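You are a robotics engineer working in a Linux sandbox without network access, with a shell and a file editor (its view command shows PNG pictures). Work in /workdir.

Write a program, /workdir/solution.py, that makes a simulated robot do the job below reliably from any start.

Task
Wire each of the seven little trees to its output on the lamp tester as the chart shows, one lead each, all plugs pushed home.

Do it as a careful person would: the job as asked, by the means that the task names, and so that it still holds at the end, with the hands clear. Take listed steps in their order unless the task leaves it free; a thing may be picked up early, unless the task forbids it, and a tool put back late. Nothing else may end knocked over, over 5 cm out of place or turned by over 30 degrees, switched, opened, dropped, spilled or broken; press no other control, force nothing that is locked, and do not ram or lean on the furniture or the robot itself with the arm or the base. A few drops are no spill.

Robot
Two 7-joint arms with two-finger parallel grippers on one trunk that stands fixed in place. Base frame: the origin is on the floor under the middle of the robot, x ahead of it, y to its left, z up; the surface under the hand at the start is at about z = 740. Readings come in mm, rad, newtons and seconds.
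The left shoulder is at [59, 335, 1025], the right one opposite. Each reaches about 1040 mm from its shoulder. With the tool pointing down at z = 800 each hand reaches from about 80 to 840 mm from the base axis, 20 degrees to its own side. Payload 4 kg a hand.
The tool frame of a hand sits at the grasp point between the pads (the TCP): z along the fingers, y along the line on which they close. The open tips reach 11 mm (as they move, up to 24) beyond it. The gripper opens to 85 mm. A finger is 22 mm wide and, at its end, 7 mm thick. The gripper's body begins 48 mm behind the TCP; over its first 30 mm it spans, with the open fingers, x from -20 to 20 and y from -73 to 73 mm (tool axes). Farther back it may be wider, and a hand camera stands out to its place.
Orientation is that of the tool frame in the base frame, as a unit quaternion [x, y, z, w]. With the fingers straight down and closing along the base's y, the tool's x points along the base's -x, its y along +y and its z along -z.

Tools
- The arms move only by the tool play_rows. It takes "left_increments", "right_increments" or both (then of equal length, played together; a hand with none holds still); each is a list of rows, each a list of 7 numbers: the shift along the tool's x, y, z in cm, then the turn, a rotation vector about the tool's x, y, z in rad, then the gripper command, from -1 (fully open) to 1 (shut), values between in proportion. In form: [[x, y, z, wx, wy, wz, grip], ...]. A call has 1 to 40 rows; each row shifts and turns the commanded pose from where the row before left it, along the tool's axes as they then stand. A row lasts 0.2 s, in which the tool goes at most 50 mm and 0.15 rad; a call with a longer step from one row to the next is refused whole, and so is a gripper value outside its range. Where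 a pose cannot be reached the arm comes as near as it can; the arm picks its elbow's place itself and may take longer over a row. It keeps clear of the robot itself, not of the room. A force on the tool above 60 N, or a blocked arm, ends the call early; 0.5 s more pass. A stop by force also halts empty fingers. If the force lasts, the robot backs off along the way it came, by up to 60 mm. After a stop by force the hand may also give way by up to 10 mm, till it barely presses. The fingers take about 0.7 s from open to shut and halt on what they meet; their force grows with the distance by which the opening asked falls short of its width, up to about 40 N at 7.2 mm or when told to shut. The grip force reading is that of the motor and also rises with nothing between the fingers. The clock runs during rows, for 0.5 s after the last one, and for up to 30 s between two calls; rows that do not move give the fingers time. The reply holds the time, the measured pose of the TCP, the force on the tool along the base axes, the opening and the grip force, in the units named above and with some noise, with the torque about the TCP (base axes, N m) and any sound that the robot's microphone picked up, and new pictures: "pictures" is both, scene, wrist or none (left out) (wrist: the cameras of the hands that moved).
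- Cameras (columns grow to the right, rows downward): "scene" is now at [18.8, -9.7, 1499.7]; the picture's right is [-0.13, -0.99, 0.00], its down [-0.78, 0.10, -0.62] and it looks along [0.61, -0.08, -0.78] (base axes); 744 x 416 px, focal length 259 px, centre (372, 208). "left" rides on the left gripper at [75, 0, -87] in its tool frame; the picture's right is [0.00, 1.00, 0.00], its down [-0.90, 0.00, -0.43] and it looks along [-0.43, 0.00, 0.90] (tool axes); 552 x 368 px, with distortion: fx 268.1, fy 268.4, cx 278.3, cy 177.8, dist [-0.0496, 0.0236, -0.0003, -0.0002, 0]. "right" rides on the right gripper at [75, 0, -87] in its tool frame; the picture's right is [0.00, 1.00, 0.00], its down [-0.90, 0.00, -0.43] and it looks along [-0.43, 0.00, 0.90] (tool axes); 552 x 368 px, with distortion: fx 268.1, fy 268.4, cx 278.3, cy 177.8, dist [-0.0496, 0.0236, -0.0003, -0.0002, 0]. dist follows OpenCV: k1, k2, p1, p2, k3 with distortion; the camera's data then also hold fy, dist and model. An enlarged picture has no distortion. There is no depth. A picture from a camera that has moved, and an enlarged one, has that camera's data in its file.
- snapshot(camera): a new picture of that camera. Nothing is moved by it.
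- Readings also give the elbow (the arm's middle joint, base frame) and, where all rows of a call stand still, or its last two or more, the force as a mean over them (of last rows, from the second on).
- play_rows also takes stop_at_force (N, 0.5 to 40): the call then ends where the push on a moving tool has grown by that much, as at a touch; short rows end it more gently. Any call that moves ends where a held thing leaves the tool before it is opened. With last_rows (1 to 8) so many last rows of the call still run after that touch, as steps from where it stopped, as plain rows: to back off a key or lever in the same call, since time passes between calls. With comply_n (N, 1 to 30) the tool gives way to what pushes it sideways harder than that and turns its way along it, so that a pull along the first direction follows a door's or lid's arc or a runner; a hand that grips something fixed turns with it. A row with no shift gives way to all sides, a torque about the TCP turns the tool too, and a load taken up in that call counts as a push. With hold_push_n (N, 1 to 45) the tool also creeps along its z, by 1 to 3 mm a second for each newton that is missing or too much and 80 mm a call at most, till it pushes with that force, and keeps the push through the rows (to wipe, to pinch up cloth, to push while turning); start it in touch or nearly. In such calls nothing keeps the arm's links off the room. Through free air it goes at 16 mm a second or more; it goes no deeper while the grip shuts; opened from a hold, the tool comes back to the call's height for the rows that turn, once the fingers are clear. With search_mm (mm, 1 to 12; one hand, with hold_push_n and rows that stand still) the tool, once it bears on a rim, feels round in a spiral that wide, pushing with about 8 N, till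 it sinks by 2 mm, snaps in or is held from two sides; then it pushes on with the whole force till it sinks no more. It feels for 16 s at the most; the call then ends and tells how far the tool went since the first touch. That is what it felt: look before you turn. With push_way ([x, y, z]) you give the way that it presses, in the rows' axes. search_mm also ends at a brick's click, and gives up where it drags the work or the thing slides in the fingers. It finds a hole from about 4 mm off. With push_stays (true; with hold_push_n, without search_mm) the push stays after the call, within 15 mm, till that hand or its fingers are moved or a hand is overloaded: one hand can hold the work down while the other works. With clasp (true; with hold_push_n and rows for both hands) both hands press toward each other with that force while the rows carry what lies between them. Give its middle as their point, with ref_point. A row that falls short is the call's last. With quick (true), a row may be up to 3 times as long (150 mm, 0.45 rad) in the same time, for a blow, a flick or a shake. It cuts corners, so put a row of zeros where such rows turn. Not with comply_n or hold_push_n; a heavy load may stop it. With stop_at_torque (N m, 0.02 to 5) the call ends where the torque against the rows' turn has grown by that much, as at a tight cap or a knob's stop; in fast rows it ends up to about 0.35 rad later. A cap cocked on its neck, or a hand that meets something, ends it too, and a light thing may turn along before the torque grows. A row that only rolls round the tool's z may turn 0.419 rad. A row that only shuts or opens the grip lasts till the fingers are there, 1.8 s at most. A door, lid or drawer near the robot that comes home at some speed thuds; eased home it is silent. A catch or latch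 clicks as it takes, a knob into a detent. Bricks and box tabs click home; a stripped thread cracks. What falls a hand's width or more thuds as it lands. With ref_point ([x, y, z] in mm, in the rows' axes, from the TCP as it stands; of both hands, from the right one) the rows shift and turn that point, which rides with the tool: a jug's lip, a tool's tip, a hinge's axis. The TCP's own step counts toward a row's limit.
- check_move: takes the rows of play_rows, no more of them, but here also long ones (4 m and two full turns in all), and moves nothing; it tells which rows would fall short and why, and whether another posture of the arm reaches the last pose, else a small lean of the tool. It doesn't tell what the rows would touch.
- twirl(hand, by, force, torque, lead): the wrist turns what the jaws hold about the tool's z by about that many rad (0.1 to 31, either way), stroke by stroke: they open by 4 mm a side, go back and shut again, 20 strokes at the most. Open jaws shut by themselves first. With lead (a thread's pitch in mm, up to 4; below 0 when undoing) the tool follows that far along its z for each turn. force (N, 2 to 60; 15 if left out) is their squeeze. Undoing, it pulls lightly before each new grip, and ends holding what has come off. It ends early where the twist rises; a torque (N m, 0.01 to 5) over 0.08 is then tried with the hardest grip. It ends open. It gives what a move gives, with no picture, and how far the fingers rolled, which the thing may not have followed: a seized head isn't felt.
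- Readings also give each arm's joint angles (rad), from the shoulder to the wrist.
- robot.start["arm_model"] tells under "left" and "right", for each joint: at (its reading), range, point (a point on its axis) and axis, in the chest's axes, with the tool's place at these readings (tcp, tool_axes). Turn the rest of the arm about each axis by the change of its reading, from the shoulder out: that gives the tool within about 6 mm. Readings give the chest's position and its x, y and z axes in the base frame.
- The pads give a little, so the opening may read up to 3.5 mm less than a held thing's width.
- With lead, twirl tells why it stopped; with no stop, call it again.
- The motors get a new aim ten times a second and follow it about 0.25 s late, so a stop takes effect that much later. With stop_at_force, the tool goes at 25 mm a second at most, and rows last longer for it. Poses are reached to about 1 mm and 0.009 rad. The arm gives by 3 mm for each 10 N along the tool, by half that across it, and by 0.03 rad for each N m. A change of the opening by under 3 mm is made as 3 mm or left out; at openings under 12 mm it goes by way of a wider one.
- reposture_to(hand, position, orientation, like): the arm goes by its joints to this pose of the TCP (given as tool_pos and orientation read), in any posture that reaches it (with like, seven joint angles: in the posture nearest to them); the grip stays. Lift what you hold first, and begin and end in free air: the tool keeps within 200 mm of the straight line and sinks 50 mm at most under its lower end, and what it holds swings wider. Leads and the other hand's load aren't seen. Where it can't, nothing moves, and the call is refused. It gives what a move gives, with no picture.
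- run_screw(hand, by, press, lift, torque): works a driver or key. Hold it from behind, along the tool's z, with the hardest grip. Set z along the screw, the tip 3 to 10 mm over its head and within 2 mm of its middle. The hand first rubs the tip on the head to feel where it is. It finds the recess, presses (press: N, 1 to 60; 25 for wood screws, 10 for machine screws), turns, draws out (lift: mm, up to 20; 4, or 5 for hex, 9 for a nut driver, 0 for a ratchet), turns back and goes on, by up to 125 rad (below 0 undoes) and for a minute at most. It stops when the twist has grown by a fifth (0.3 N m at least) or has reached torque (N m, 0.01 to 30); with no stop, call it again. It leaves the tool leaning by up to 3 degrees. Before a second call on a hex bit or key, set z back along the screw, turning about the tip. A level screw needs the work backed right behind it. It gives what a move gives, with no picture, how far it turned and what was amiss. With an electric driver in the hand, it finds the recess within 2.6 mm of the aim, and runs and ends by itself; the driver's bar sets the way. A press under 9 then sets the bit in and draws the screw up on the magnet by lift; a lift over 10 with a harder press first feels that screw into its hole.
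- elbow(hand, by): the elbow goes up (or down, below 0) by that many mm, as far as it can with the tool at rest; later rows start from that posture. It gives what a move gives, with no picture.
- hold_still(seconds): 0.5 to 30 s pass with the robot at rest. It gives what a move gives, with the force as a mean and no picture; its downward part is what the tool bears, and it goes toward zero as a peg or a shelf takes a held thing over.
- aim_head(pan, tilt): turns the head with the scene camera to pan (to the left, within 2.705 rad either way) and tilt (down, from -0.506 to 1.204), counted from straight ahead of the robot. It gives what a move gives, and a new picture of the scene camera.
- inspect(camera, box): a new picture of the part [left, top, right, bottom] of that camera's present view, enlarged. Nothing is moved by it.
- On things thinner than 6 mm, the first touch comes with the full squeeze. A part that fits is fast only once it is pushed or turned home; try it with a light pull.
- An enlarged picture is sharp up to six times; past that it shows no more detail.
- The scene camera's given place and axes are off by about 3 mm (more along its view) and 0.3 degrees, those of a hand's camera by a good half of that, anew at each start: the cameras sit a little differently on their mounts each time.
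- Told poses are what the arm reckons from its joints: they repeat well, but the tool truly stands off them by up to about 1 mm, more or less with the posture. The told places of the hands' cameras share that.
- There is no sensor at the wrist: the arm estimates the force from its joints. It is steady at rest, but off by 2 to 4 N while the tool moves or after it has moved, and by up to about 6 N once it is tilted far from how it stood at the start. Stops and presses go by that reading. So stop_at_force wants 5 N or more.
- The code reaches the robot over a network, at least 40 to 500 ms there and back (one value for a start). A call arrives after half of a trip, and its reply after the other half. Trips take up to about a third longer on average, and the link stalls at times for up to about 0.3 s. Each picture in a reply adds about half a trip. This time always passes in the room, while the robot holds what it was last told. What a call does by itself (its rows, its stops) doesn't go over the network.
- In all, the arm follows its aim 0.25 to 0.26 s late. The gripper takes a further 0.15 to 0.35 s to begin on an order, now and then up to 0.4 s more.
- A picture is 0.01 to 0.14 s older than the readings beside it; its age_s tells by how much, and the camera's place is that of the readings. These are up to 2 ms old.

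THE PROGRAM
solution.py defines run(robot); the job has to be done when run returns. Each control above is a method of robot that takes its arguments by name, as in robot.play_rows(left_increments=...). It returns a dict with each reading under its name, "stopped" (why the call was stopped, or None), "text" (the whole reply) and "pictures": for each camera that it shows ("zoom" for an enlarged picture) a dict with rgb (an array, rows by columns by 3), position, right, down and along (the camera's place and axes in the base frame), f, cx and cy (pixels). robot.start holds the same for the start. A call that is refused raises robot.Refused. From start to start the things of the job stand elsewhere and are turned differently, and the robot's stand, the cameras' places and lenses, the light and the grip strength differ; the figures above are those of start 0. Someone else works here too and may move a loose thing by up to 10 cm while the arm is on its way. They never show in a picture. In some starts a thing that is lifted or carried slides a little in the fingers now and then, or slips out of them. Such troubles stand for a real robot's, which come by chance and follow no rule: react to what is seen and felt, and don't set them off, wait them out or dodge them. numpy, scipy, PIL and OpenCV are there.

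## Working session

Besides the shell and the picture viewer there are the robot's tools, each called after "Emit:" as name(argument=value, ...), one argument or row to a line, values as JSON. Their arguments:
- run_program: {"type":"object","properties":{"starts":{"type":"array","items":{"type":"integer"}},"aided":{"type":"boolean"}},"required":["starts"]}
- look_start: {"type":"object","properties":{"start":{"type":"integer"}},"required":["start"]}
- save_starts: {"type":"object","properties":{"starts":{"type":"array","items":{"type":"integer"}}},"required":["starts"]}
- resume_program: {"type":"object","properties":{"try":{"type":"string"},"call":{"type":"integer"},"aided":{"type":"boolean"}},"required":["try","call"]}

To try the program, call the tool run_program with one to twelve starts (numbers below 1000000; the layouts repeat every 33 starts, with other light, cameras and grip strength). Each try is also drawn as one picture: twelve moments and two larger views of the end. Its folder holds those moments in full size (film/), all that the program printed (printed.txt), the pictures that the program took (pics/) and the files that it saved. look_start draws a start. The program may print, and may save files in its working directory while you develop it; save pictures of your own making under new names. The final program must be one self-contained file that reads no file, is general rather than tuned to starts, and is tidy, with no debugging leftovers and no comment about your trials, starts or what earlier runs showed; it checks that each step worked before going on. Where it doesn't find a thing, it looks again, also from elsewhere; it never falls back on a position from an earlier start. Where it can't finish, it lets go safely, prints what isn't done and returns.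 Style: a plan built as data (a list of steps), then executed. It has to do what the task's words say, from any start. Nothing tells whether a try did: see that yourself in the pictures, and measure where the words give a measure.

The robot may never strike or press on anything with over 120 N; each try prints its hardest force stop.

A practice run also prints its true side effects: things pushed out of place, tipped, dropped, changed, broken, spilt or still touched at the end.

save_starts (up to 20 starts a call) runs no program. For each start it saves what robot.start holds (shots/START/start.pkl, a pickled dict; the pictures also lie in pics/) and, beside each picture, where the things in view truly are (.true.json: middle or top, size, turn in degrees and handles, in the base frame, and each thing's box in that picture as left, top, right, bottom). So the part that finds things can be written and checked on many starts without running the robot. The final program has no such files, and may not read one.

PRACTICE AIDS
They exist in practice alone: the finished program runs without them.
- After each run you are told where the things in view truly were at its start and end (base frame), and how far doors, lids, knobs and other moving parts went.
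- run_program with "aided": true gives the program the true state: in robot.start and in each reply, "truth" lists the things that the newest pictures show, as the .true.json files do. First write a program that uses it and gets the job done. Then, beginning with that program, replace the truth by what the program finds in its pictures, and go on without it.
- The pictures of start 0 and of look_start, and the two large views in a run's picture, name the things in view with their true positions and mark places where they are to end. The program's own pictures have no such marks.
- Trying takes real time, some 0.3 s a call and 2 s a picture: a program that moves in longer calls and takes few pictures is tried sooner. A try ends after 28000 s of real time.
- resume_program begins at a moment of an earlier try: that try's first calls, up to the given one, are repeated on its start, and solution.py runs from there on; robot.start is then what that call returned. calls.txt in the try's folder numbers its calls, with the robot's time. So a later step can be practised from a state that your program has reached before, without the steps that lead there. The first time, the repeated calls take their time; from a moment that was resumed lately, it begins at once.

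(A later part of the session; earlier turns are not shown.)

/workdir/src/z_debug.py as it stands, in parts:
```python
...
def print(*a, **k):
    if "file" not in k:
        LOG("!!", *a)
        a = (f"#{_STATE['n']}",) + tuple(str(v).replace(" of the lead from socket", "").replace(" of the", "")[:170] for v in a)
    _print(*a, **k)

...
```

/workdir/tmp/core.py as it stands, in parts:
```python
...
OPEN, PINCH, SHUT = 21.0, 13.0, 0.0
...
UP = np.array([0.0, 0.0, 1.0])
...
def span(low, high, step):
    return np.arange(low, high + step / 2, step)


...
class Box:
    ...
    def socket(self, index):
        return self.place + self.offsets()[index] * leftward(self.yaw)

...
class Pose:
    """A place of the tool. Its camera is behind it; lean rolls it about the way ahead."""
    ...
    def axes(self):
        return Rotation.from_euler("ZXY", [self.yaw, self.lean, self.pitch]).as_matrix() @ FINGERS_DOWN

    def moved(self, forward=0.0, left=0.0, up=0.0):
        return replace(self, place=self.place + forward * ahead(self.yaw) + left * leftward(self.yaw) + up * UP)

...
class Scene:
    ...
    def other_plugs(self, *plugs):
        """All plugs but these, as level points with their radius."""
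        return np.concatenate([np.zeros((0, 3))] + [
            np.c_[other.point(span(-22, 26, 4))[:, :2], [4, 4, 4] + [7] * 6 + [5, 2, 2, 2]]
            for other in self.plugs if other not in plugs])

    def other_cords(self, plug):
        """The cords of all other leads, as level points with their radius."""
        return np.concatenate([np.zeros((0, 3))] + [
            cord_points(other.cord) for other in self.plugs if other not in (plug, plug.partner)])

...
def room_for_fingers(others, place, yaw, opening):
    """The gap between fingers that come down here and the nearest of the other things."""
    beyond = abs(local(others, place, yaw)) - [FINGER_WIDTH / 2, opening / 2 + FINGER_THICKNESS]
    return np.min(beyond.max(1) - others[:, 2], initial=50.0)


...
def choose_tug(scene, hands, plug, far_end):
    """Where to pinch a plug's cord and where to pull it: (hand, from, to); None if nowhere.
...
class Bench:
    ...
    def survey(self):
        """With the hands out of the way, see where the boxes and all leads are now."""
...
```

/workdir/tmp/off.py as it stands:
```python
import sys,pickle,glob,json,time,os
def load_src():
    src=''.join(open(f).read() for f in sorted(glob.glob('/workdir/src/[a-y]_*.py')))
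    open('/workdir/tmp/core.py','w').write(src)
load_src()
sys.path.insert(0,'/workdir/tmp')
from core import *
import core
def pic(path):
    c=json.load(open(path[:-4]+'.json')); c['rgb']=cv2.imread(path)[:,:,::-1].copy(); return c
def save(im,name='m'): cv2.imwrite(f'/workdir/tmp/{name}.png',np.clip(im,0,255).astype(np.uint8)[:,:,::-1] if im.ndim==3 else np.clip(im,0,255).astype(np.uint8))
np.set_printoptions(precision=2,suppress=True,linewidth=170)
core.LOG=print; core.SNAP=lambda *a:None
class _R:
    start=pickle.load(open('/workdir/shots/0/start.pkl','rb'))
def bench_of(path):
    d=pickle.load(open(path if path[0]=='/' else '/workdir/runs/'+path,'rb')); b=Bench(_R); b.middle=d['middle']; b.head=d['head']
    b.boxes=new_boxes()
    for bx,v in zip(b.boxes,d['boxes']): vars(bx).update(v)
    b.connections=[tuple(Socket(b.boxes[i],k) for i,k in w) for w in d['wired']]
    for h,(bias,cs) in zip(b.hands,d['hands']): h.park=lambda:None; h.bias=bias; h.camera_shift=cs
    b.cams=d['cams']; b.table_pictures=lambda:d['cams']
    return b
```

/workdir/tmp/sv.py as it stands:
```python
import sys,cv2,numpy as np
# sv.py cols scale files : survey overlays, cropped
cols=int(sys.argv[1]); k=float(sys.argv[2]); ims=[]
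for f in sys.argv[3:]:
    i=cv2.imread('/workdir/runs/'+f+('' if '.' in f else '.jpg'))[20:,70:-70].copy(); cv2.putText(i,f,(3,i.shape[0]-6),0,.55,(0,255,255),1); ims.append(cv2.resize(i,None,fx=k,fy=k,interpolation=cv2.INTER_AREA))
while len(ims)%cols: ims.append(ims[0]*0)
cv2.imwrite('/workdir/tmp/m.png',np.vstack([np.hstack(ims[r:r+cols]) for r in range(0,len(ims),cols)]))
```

```bash
cd /workdir; awk '$1>=251 && $1<=310' runs/013_start3/moves.txt | cut -c1-330 | sed 's/the commanded pose now lies.*//; s/stopped in row//'| cut -c1-250; ls runs/013_start3/pics | awk -F_ '$1>=220 && $1<=310' | grep png | tr '\n' ' '; sed -n '/^26[0-3]\b/p' runs/013_start3/calls.txt | cut -c1-200
```

```text
252 792.4 r 10 [431.9, -282.9, 849.6] [0.5, -0.2, 2.0] 21.2 
253 794.5 r 5 [434.3, -299.6, 780.8] [-0.1, 0.5, 0.6] 21.2 
254 796.4 r 5 [434.8, -299.3, 764.1] [-0.1, 0.9, 1.6] 21.2  5 (right hand): the force on the tool changed by as much as was asked; 
255 797.9 r 3 [434.7, -299.3, 765.0] [-0.8, 0.8, 1.3] 21.2 
256 799.7 r 2 [434.7, -299.4, 765.0] [-0.8, 0.7, 1.4] 13.6 
257 802.0 r 7 [433.8, -300.3, 818.1] [-1.2, 0.9, -0.2] 13.6 
258 821.0 r 33 [469.2, -301.3, 1270.3] [0.1, 1.3, 1.0] 13.6 
259 825.1 r 16 [481.2, -489.7, 1270.5] [-0.2, 1.1, 1.2] 13.6 
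260 831.6 r 27 [586.4, -63.1, 817.2] [0.1, 0.7, 1.4] 13.6 
261 833.5 r 5 [586.5, -60.9, 788.3] [-2.7, 2.2, 2.4] 13.6 
262 835.8 r 6 [609.1, -66.2, 788.6] [-2.0, 1.4, 2.6] 13.6 
263 848.7 r 10 [612.4, -67.4, 788.5] [-4.0, 2.9, 3.5] 13.6  right hand out of reach, approached as far as the arm can: row 2, 3, 4, 5, 6, 7, 8, 9, 10 (row 2: joint 1 at its end (1 is at the shoulder); short by 0.0 mm and 0.0 rad)
264 849.7 r 10 [613.1, -67.3, 787.4] [-5.5, 4.5, 2.3] 13.6  right hand out of reach, approached as far as the arm can: row 1 (row 1: joint 1 at its end (1 is at the shoulder); short by 0.0 mm and 0.0 rad)
265 851.8 r 6 [585.2, -67.8, 788.6] [0.1, 2.5, 1.9] 13.6 
266 853.3 r 3 [583.5, -67.4, 786.8] [-0.2, 2.6, 1.4] 13.6 
267 855.0 r 4 [583.0, -67.4, 790.6] [-0.5, 1.4, 1.4] 13.6 
268 857.0 r 6 [583.3, -67.5, 765.0] [-1.2, 2.3, 2.4] 13.6 
269 859.2 r 2 [583.6, -67.8, 764.0] [-0.6, 1.6, 1.8] 20.8 
270 863.9 r 19 [380.2, -469.4, 990.9] [-0.6, 1.7, 0.7] 20.8 
273 868.4 r 8 [474.8, -451.3, 849.7] [-1.0, 1.8, 0.9] 20.8 
274 870.5 r 5 [474.8, -467.5, 780.9] [1.0, 1.5, 1.5] 20.8 
275 872.4 r 5 [474.9, -467.9, 763.9] [-0.1, 2.0, 1.6] 20.8  5 (right hand): the force on the tool changed by as much as was asked; 
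276 873.8 r 3 [475.1, -468.1, 765.0] [0.3, 1.8, 1.6] 20.8 
277 875.7 r 2 [474.6, -467.9, 765.0] [0.4, 1.6, 1.7] 13.6 
278 877.9 r 7 [474.4, -467.5, 817.8] [-0.9, 0.8, 1.4] 13.6 
279 896.9 r 33 [509.5, -467.8, 1269.6] [-0.5, 1.9, 2.0] 13.6 
280 898.8 r 5 [481.9, -490.3, 1270.3] [-2.7, 1.6, 1.2] 13.6 
281 905.1 r 27 [587.3, -59.5, 818.9] [-0.4, 1.6, 1.1] 13.6 
282 906.9 r 5 [586.6, -60.6, 788.1] [-1.2, 1.9, 0.6] 13.6 
283 909.4 r 6 [610.2, -68.3, 788.5] [-1.1, -0.3, 0.3] 13.6 
284 910.4 r 3 [610.2, -68.3, 788.5] [-1.1, -0.3, 0.3] 13.6  right hand out of reach, approached as far as the arm can: row 1 (row 1: joint 1 at its end (1 is at the shoulder); short by 5.0 mm and 0.017 rad)
285 923.3 r 10 [614.0, -69.3, 788.6] [-2.7, 0.1, -0.3] 13.6  right hand out of reach, approached as far as the arm can: row 2, 3, 4, 5, 6, 7, 8, 9, 10 (row 2: joint 1 at its end (1 is at the shoulder); short by 0.0 mm and 0.0 rad)
286 924.3 r 10 [614.1, -69.2, 788.9] [-6.6, 0.0, 1.1] 13.6  right hand out of reach, approached as far as the arm can: row 1 (row 1: joint 1 at its end (1 is at the shoulder); short by 0.0 mm and 0.0 rad)
287 926.4 r 6 [586.7, -69.5, 788.5] [-0.4, 0.8, 1.0] 13.6 
288 927.9 r 3 [583.9, -69.1, 789.1] [0.4, 0.5, 1.3] 13.6 
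289 929.6 r 4 [583.9, -68.8, 789.8] [-0.5, 0.7, 2.7] 13.6 
290 931.5 r 5 [584.3, -68.4, 765.1] [-0.7, 2.0, 1.6] 13.6 
291 933.2 r 2 [584.3, -68.4, 765.1] [-0.6, 1.7, 0.9] 21.2 
292 937.8 r 19 [377.6, -470.2, 989.3] [0.7, 3.2, 1.0] 21.2 
293 939.3 r 3 [380.5, -470.1, 989.4] [1.2, 2.2, 1.0] 21.2 
296 944.4 r 8 [468.3, -412.7, 850.2] [-0.3, 1.1, 1.9] 21.2 
297 946.5 r 5 [471.2, -429.5, 781.0] [-0.5, 1.5, 0.9] 21.2 
298 948.5 r 6 [471.4, -428.9, 763.9] [-0.5, 0.2, 2.1] 21.2  6 (right hand): the force on the tool changed by as much as was asked; 
299 950.0 r 3 [472.4, -428.9, 765.0] [0.1, 1.2, 1.2] 21.2 
300 951.6 r 2 [472.4, -428.9, 765.0] [0.2, 1.2, 1.2] 13.6 
301 954.1 r 7 [471.6, -429.4, 817.7] [-0.7, 1.5, -0.2] 13.6 
302 973.1 r 33 [506.8, -428.2, 1270.0] [-1.5, 0.6, -0.5] 13.6 
303 975.4 r 7 [482.1, -490.5, 1270.0] [-1.4, 1.1, 1.8] 13.6 
304 981.7 r 27 [585.2, -58.8, 819.2] [0.3, 0.7, 1.1] 13.6 
305 983.1 r 3 [586.6, -60.3, 818.1] [0.8, 1.1, 1.2] 13.6 
306 985.0 r 5 [586.2, -60.3, 788.3] [-1.6, -0.2, 1.4] 13.6 
307 987.4 r 6 [610.3, -68.4, 787.6] [0.4, 1.0, 1.4] 13.6 
308 988.5 r 3 [610.3, -68.4, 787.8] [0.4, 0.9, 1.5] 13.6  right hand out of reach, approached as far as the arm can: row 1 (row 1: joint 1 at its end (1 is at the shoulder); short by 5.0 mm and 0.017 rad)
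309 1001.3 r 10 [613.4, -70.0, 787.9] [-1.3, 1.7, 0.8] 13.6  right hand out of reach, approached as far as the arm can: row 1, 2, 3, 4, 5, 6, 7, 8, 9, 10 (row 1: joint 1 at its end (1 is at the shoulder); short by 0.0 mm and 0.0 rad)
310 1002.4 r 10 [613.4, -70.5, 788.1] [-6.7, -0.2, 2.8] 13.6  right hand out of reach, approached as far as the arm can: row 1 (row 1: joint 1 at its end (1 is at the shoulder); short by 0.0 mm and 0.0 rad)
224_zoom.png 225_zoom.png 226_left.png 227_left.png 237_left.png 244_zoom.png 245_zoom.png 246_left.png 253_left.png 258_zoom.png 259_zoom.png 260_right.png 271_right.png 277_zoom.png 278_zoom.png 279_right.png 286_right.png 292_zoom.png 293_zoom.png 294_right.png 304_right.png 260 831.6 s play_rows
261 833.5 s play_rows
262 835.8 s play_rows
263 848.7 s play_rows
```

```bash
cd /workdir; cut -c1-170 runs/013_start0/log.txt | tail -32; ls runs/013_start0/*.jpg | tr '\n' ' '; ls runs/013_start7/*.jpg | xargs -n1 basename | tr '\n' ' '; ls runs/013_start18/*.jpg | xargs -n1 basename | tr '\n' ' '
```

```text
#41 106s first socket 4 of the tester left [635.25 318.3  747.  ] 1.59 -7.0 0 0.0 to [499.96 315.   765.  ] 1.88
#42 111s hover [0.11 3.37 0.  ] 0.03 False
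#44 115s touch 0.2 False
#51 152s rings [0.03 0.   0.64 0.01] [-3.49 -2.02  0.  ]
#53 158s push True [ 3.52 -0.5 ] 0.69 lean -0.35 cam 0.75
#57 165s survey 13 ([700.7, -80.3], 0.4) ([698.6, 216.8], 0.6) ([670.5, -340.3], -7.5) rings 0.2
#57 165s !! plug into socket 2 of the long trough: the cord cannot be pinched anywhere
#59 165s survey 13 ([700.7, -80.3], 0.4) ([698.6, 216.8], 0.6) ([670.5, -340.3], -7.5) rings 0.21
#59 165s !! plug into socket 2 of the long trough: the cord cannot be pinched anywhere
#61 165s survey 13 ([700.7, -80.3], 0.4) ([698.6, 216.8], 0.6) ([670.5, -340.3], -7.5) rings 0.22
#61 165s !! plug into socket 2 of the long trough: the cord cannot be pinched anywhere
#63 165s survey 13 ([700.7, -80.3], 0.4) ([698.6, 216.8], 0.6) ([670.5, -340.3], -7.5) rings 0.21
#63 165s !! plug into socket 2 of the long trough: the cord cannot be pinched anywhere
#65 165s survey 13 ([700.7, -80.3], 0.4) ([698.6, 216.8], 0.6) ([670.5, -340.3], -7.5) rings 0.21
#65 165s !! plug into socket 2 of the long trough: the cord cannot be pinched anywhere
#67 165s survey 13 ([700.7, -80.3], 0.4) ([698.6, 216.8], 0.6) ([670.5, -340.3], -7.5) rings 0.22
#67 165s !! plug into socket 2 of the long trough: the cord cannot be pinched anywhere
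#69 165s survey 13 ([700.7, -80.3], 0.4) ([698.6, 216.8], 0.6) ([670.5, -340.3], -7.5) rings 0.21
#69 165s !! plug into socket 2 of the long trough: the cord cannot be pinched anywhere
#71 165s survey 13 ([700.7, -80.3], 0.4) ([698.6, 216.8], 0.6) ([670.5, -340.3], -7.5) rings 0.21
#71 165s !! plug into socket 2 of the long trough: the cord cannot be pinched anywhere
#71 165s !! Not done: plug into socket 2 of the long trough
#71 165s !! Not done: plug into socket 2 of the tester
#71 165s !! Not done: plug into socket 1 of the long trough
#71 165s !! Not done: plug into socket 1 of the tester
#71 165s !! Not done: plug into socket 3 of the long trough
#71 165s !! Not done: plug into socket 3 of the tester
#71 165s !! Not done: plug into socket 1 of the short trough
#71 165s !! Not done: plug into socket 5 of the tester
#71 165s !! Not done: plug into socket 3 of the short trough
#71 165s !! Not done: plug into socket 7 of the tester
#71 165s !! Not done: plug into socket 2 of the short trough
runs/013_start0/sv008.jpg runs/013_start0/sv026.jpg runs/013_start0/sv041.jpg runs/013_start0/sv057.jpg runs/013_start0/sv059.jpg runs/013_start0/sv061.jpg runs/013_start0/sv063.jpg runs/013_start0/sv065.jpg runs/013_start0/sv067.jpg runs/013_start0/sv069.jpg runs/013_start0/sv071.jpg sv008.jpg sv026.jpg sv030.jpg sv034.jpg sv043.jpg sv053.jpg sv074.jpg sv097.jpg sv117.jpg sv138.jpg sv154.jpg sv170.jpg sv175.jpg sv192.jpg sv206.jpg sv223.jpg sv238.jpg sv255.jpg sv272.jpg sv290.jpg sv304.jpg sv320.jpg sv335.jpg sv353.jpg sv377.jpg sv388.jpg sv403.jpg sv408.jpg sv413.jpg sv418.jpg sv423.jpg sv427.jpg sv008.jpg sv025.jpg sv041.jpg sv058.jpg sv073.jpg sv088.jpg sv104.jpg sv119.jpg sv133.jpg sv148.jpg sv163.jpg 
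```

```bash
cd /workdir; python tmp/sv.py 2 0.75 013_start0/sv041 013_start0/sv057 013_start7/sv008 013_start7/sv053 013_start18/sv008 013_start18/sv073 013_start4/sv008 013_start3/sv008
```

```text
(no output)
```

View /workdir/tmp/m.png

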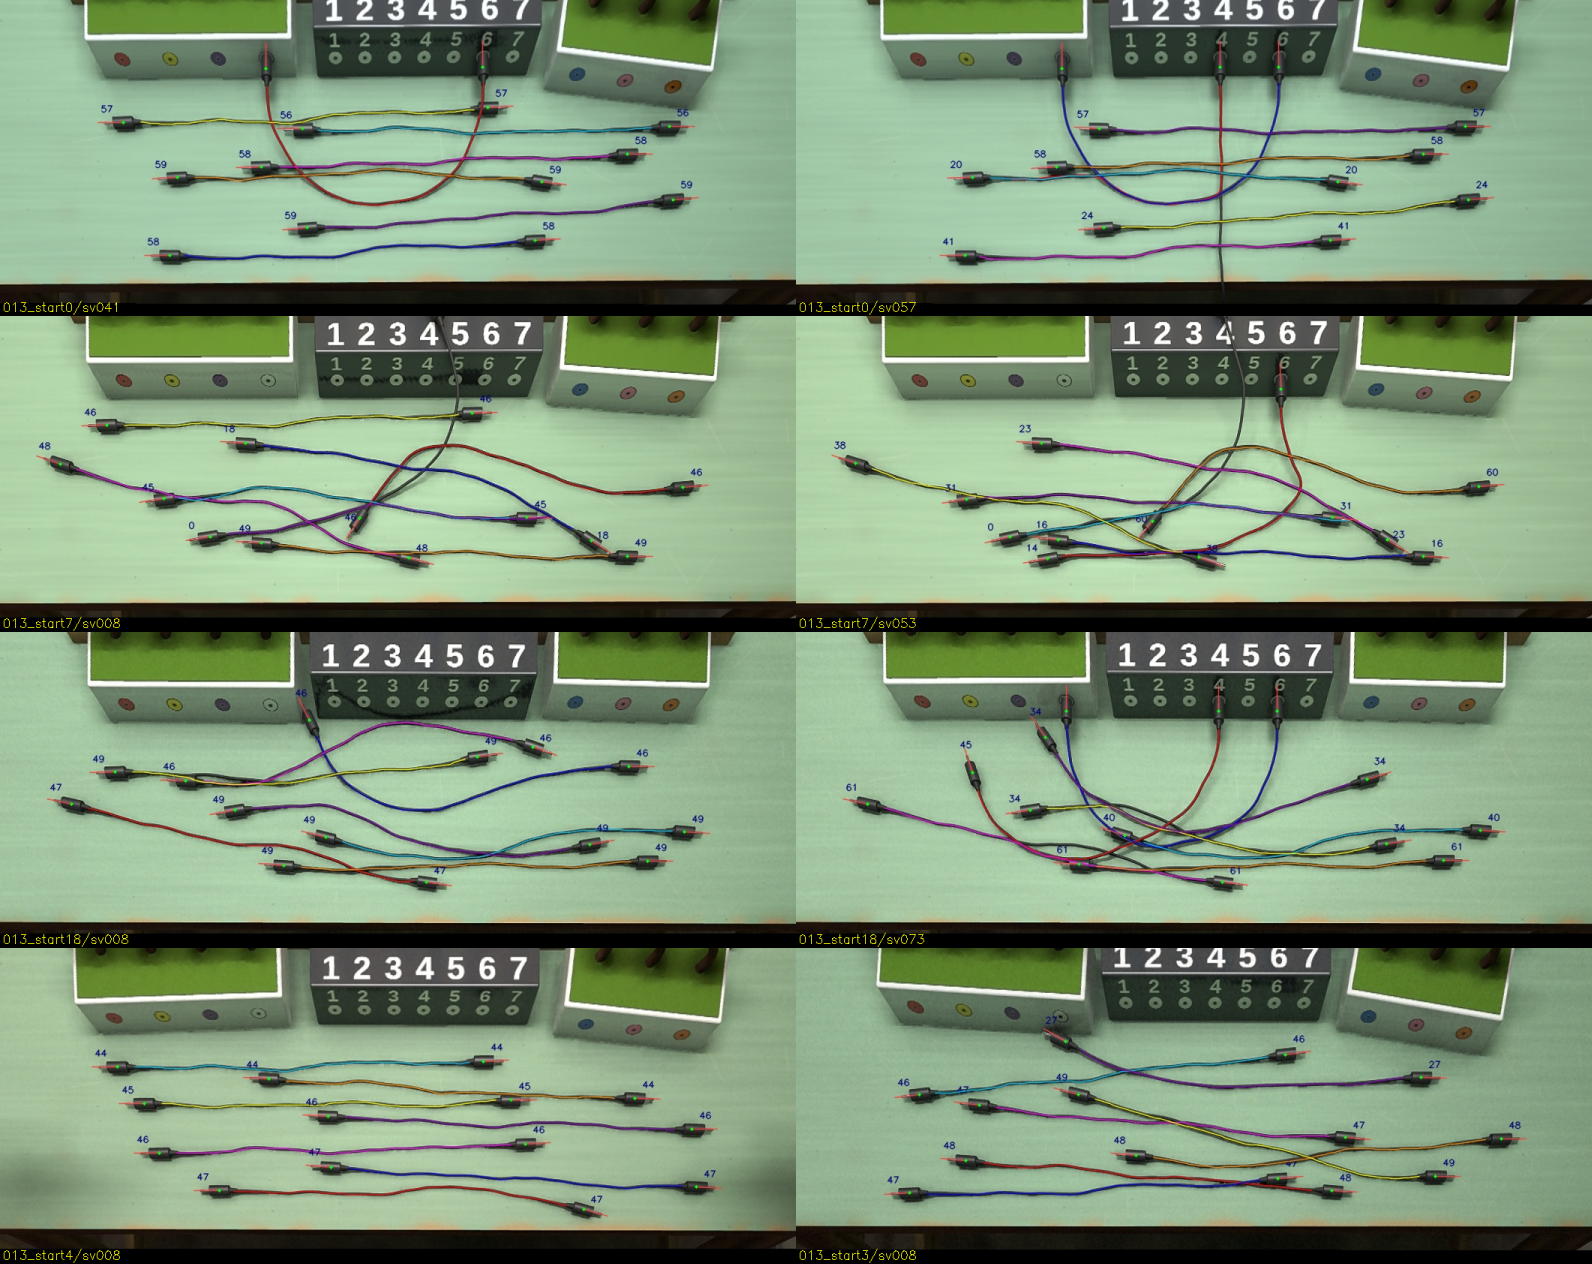

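```bash
cd /workdir/tmp; cat > t11.py <<'E'
from off import *
S=np.array([59,335,1025.]);L1,L2=421,314
def arm(p):
    z=p.axes[:,2]; w=p.place-310*z-S; d=np.linalg.norm(w)
    el=np.arcsin(w[2]/d)+np.arccos(np.clip((L1**2+d*d-L2**2)/(2*L1*d),-1,1)); h=w*[1,1,0]/np.hypot(*w[:2])
    f=(w-L1*(np.cos(el)*h+np.sin(el)*UP))/L2
    return np.pi/2-el,np.arccos(np.clip(f@z,-1,1)),d
def ease(p):
    a=arm(p); return min(a[0]-0.1,2.04-a[1],(720-a[2])/200)
for z,pitch in ((1270,-0.9),(1270,-1.1),(1190,-0.9),(1190,-0.6)):
  print('z',z,'pitch',pitch)
  for x in (330,400,470,560,650):
    row=[]
    for y in (-100,50,200,330,450,540):
        es=[(ease(Pose(np.array([x,y,z*1.]),yaw,0,pitch).moved(15)),yaw) for yaw in span(-0.3,2.6,0.1)]
        ok=[yw for e,yw in es if e>0]
        row.append('%5.2f@%4.1f %s'%(*max(es),'[%4.1f,%4.1f]'%(min(ok),max(ok)) if ok else ' '*11))
    print(x,'|'.join(row))
E
python t11.py; cut -c1-150 ../runs/014_start0/log.txt; python - <<'E'
import pickle
s=pickle.load(open('/workdir/shots/0/start.pkl','rb'))
for j in s['arm_model']['left']['joints'] if 'joints' in s['arm_model']['left'] else [s['arm_model']['left']]: print(j)
E
```

```text
z 1270 pitch -0.9
330  0.28@ 0.2 [-0.3, 0.4]| 0.11@ 0.5 [ 0.3, 0.7]|-0.01@ 1.0            |-0.07@ 1.4            |-0.04@ 1.8            | 0.03@ 2.1 [ 2.0, 2.1]
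400  0.30@ 0.2 [-0.3, 0.5]| 0.20@ 0.6 [ 0.3, 0.8]| 0.09@ 1.0 [ 0.9, 1.1]| 0.05@ 1.4 [ 1.3, 1.4]| 0.08@ 1.7 [ 1.6, 1.8]| 0.13@ 1.9 [ 1.7, 2.0]
470  0.30@ 0.1 [-0.3, 0.4]| 0.29@ 0.6 [ 0.1, 0.9]| 0.18@ 1.0 [ 0.7, 1.2]| 0.15@ 1.3 [ 1.1, 1.5]| 0.17@ 1.6 [ 1.3, 1.8]| 0.21@ 1.7 [ 1.4, 1.9]
560  0.31@-0.2 [-0.3, 0.2]| 0.30@ 0.4 [-0.3, 0.8]| 0.31@ 0.9 [ 0.4, 1.2]| 0.29@ 1.2 [ 0.7, 1.4]| 0.30@ 1.4 [ 0.9, 1.7]| 0.33@ 1.5 [-0.3, 1.8]
650  0.19@-0.3 [-0.3, 0.0]| 0.31@ 0.1 [-0.3, 0.5]| 0.32@ 0.6 [-0.3, 1.0]| 0.33@ 0.9 [-0.3, 1.2]| 0.30@ 1.0 [-0.3, 1.4]| 0.32@ 1.1 [-0.3, 1.4]
z 1270 pitch -1.1
330  0.32@ 0.2 [-0.3, 0.5]| 0.14@ 0.5 [ 0.3, 0.7]| 0.01@ 0.9 [ 0.9, 0.9]|-0.07@ 1.3            |-0.02@ 1.8            | 0.06@ 2.0 [ 1.9, 2.1]
400  0.34@ 0.2 [-0.3, 0.6]| 0.21@ 0.6 [ 0.3, 0.8]| 0.08@ 1.0 [ 0.8, 1.1]| 0.05@ 1.3 [ 1.3, 1.4]| 0.07@ 1.7 [ 1.6, 1.8]| 0.12@ 1.9 [ 1.7, 2.0]
470  0.39@ 0.2 [-0.3, 0.5]| 0.29@ 0.6 [ 0.2, 0.9]| 0.18@ 1.0 [ 0.7, 1.2]| 0.17@ 1.3 [ 1.1, 1.5]| 0.17@ 1.6 [ 1.3, 1.8]| 0.22@ 1.7 [ 1.4, 2.0]
560  0.36@ 0.1 [-0.3, 0.4]| 0.37@ 0.6 [ 0.0, 0.9]| 0.30@ 0.9 [ 0.5, 1.2]| 0.30@ 1.2 [ 0.8, 1.5]| 0.30@ 1.4 [ 1.0, 1.7]| 0.32@ 1.6 [-0.3, 1.9]
650  0.38@-0.2 [-0.3, 0.2]| 0.36@ 0.4 [-0.3, 0.7]| 0.36@ 0.8 [ 0.0, 1.1]| 0.37@ 1.0 [ 0.4, 1.4]| 0.39@ 1.2 [-0.3, 1.5]| 0.35@ 1.2 [-0.3, 1.6]
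z 1190 pitch -0.9
330  0.35@ 0.3 [-0.3, 0.6]| 0.19@ 0.7 [ 0.3, 0.9]| 0.07@ 1.2 [ 1.0, 1.3]| 0.03@ 1.6 [ 1.6, 1.7]| 0.06@ 2.0 [ 1.9, 2.1]| 0.13@ 2.2 [ 2.0, 2.4]
400  0.40@ 0.3 [-0.3, 0.7]| 0.27@ 0.7 [ 0.2, 1.0]| 0.15@ 1.1 [ 0.9, 1.4]| 0.12@ 1.5 [ 1.3, 1.7]| 0.14@ 1.9 [ 1.6, 2.1]| 0.20@ 2.0 [ 1.7, 2.3]
470  0.40@ 0.2 [-0.3, 0.6]| 0.34@ 0.7 [ 0.1, 1.0]| 0.25@ 1.1 [ 0.7, 1.4]| 0.20@ 1.4 [ 1.1, 1.7]| 0.25@ 1.7 [ 1.3, 2.0]| 0.27@ 1.8 [ 1.3, 2.2]
560  0.39@ 0.0 [-0.3, 0.5]| 0.41@ 0.6 [-0.3, 1.0]| 0.36@ 1.0 [ 0.4, 1.4]| 0.34@ 1.3 [ 0.7, 1.6]| 0.35@ 1.5 [ 0.9, 1.9]| 0.38@ 1.6 [-0.3, 2.0]
650  0.42@-0.3 [-0.3, 0.2]| 0.39@ 0.3 [-0.3, 0.8]| 0.42@ 0.8 [-0.3, 1.2]| 0.40@ 1.1 [-0.3, 1.5]| 0.41@ 1.2 [-0.3, 1.6]| 0.40@ 1.3 [-0.3, 1.7]
z 1190 pitch -0.6
330  0.32@ 0.3 [-0.3, 0.6]| 0.18@ 0.8 [ 0.4, 1.1]| 0.06@ 1.4 [ 1.3, 1.6]| 0.02@ 2.0 [ 1.9, 2.0]| 0.05@ 2.3 [ 2.2, 2.4]| 0.11@ 2.4 [ 2.1, 2.6]
400  0.33@ 0.1 [-0.3, 0.6]| 0.24@ 0.8 [ 0.2, 1.1]| 0.14@ 1.3 [ 1.0, 1.6]| 0.10@ 1.7 [ 1.5, 2.0]| 0.13@ 2.0 [ 1.7, 2.3]| 0.17@ 2.1 [ 1.7, 2.4]
470  0.33@-0.1 [-0.3, 0.5]| 0.32@ 0.7 [-0.2, 1.1]| 0.23@ 1.2 [ 0.6, 1.5]| 0.19@ 1.5 [ 1.1, 1.9]| 0.23@ 1.8 [ 1.3, 2.1]| 0.27@ 1.9 [-0.3, 2.2]
560  0.25@-0.3 [-0.3, 0.2]| 0.35@ 0.4 [-0.3, 0.9]| 0.35@ 1.0 [-0.3, 1.4]| 0.32@ 1.3 [ 0.4, 1.7]| 0.34@ 1.5 [-0.3, 1.9]| 0.34@ 1.5 [-0.3, 2.0]
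650 -0.00@-0.3            | 0.34@-0.3 [-0.3, 0.5]| 0.34@ 0.5 [-0.3, 1.0]| 0.35@ 0.8 [-0.3, 1.3]| 0.34@ 0.9 [-0.3, 1.5]| 0.35@-0.2 [-0.3, 1.5]
start    [ 526.  341. 1269.] [-1.98  0.34 -2.31  1.69  0.6   0.85  2.69] elbow [  -9.  449. 1423.] 143.5 
lay      [ 547.  269. 1190.] [-1.8   0.12 -2.04  1.71  0.29  0.76  2.78] elbow [  36.  370. 1443.] 145.7 
lay      [ 571.  180. 1093.] [-2.27 -0.21 -2.38  1.68 -0.25  0.76  3.06] elbow [ 107.  248. 1435.] 147.9 
lay      [ 590.  109. 1014.] [-2.47 -0.41 -2.65  1.58 -0.38  0.79  3.06] elbow [ 183.  211. 1410.] 150.1 
lay      [614.  18. 916.] [-2.56 -0.7  -2.79  1.36 -0.53  0.89  3.06] elbow [ 278.  164. 1345.] 152.2 
lay      [640. -70. 819.] [-2.58 -1.05 -2.81  0.95 -0.69  1.11  3.02] elbow [ 361.  120. 1231.] 154.4 
{'at': [-0.12514, 0.50353, -0.67666, 1.44461, 0.3187, 1.30516, 2.56755], 'range': [[-3.05433, 3.05433], [-2.19911, 2.19911], [-3.05433, 3.05433], [0.03491, 2.53073], [-3.05433, 3.05433], [-2.04204, 2.04204], [-3.05433, 3.05433]], 'point': [[60.0, 330.0, -128.4], [59.3, 335.3, 0.0], [159.2, 354.3, 184.3], [257.1, 361.6, 370.5], [423.1, 247.0, 317.6], [508.8, 191.3, 289.8], [508.7, 191.3, 122.3]], 'axis': [[0.0, 0.0, -1.0], [-0.1248, 0.9922, 0.0], [0.4787, 0.0602, 0.8759], [0.4468, 0.8421, -0.3021], [0.81, -0.5242, -0.2629], [0.5433, 0.8395, 0.0002], [-0.0002, 0.0004, -1.0]], 'slides': [False, False, False, False, False, False, False], 'tcp': [508.7, 191.3, -19.7], 'tool_axes': [[-1.0, 0.0003, 0.0002], [0.0003, 1.0, 0.0004], [-0.0002, 0.0004, -1.0]]}
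```

```bash
cd /workdir/tmp; cat > t12.py <<'E'
from off import *
b=bench_of('013_start0/sv057.pkl'); s=b.survey()
p=[q for q in s.plugs if q.socket and q.socket.index==3 and q.socket.box.name=='tester'][0]
print(p.partner, len(p.cord), p.cord[[0,-1]])
others=np.r_[s.other_plugs(p), s.other_cords(p)]
cord=p.cord[::-1]
print([round(room_for_fingers(others,cord[k],0.,PINCH)) for k in range(len(cord))])
print(choose_tug(s,b.hands,p,True))
E
python t12.py; cat mock.py | head -60; cat ed.py
```

```text
None 63 [[689.25 -83.55 742.  ]
 [562.8  197.78 742.  ]]
[-12, -12, -12, -12, -12, -13, -11, -11, -11, -12, -13, -13, -13, -12, -12, -13, -12, -12, -13, -12, -12, -13, -13, -12, -13, -13, -13, -13, -13, -13, -13, -13, -12, -13, -13, -13, -13, -13, -12, -12, -13, -13, -10, -6, -5, -12, -8, -13, -6, 1, 7, 5, -2, -9, -11, -4, 3, 10, 17, 23, 30, 37, 44]
None
from off import *
import random
class Robot:
    class Refused(Exception): pass
    def __init__(s,i):
        s.start=pickle.load(open(f'/workdir/shots/{i}/start.pkl','rb')); s.r=dict(s.start); s.sv=pickle.load(open(f'/workdir/runs/008_start{i}/survey.pkl','rb')); s.k=0; s.n=0
    def aim_head(s,**k): return {'pictures':{'scene':s.sv['scene']}}
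    def hold_still(s,**k): return s.r
    def inspect(s,camera,box):
        key='chart' if box[1]<90 and 150<box[0] and box[2]<600 else 'z0' if box[0]+box[2]<744 else 'z1'
        return {'pictures':{'zoom':s.sv[key]}}
    def play_rows(s,**k):
        h='left' if 'left_increments' in k else 'right'; rows=k[h+'_increments']; r=dict(s.r); s.n+=len(rows)+3
        assert 1<=len(rows)<=40; json.dumps(k)
        p=np.array(r[h+'_tool_pos']); R=Rotation.from_quat(r[h+'_orientation']).as_matrix()
        for row in rows:
            assert np.linalg.norm(row[:3])<=5 and np.linalg.norm(row[3:6])<=.15 and -1<=row[6]<=1,row
            p=p+R@np.array(row[:3])*10; R=R@Rotation.from_rotvec(row[3:6]).as_matrix()
        w=(1-row[6])*42.5
        r.update({h+'_tool_pos':p.tolist(),h+'_orientation':Rotation.from_matrix(R).as_quat().tolist(),h+'_grip_width':w if w>1 else random.choice([13.7,13.7,13.7,4]),'stopped':None,'text':'heard: snap' if random.random()<.7 else ''})
        r['pictures']={h:dict(s.sv['z0'] if p[1]>0 else s.sv['z1'])}; s.r=r
        return r
core.centre_camera=lambda h:None
core.find_socket=lambda h,s:s.place
core.LOG=lambda *a:None
for i in map(int,sys.argv[1:]):
    random.seed(i); r=Robot(i); core.run(r); print('sim s',r.n*.2)
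class Ed:
    def __init__(s,name): s.p='/workdir/src/'+name; s.s=open(s.p).read()
    def r(s,a,b):
        assert s.s.count(a)==1,(s.s.count(a),a); s.s=s.s.replace(a,b); return s
    def between(s,a,b,new):
        i=s.s.index(a); j=s.s.index(b,i) if b else len(s.s); s.s=s.s[:i]+new+s.s[j:]; return s
    def w(s): open(s.p,'w').write(s.s)
```

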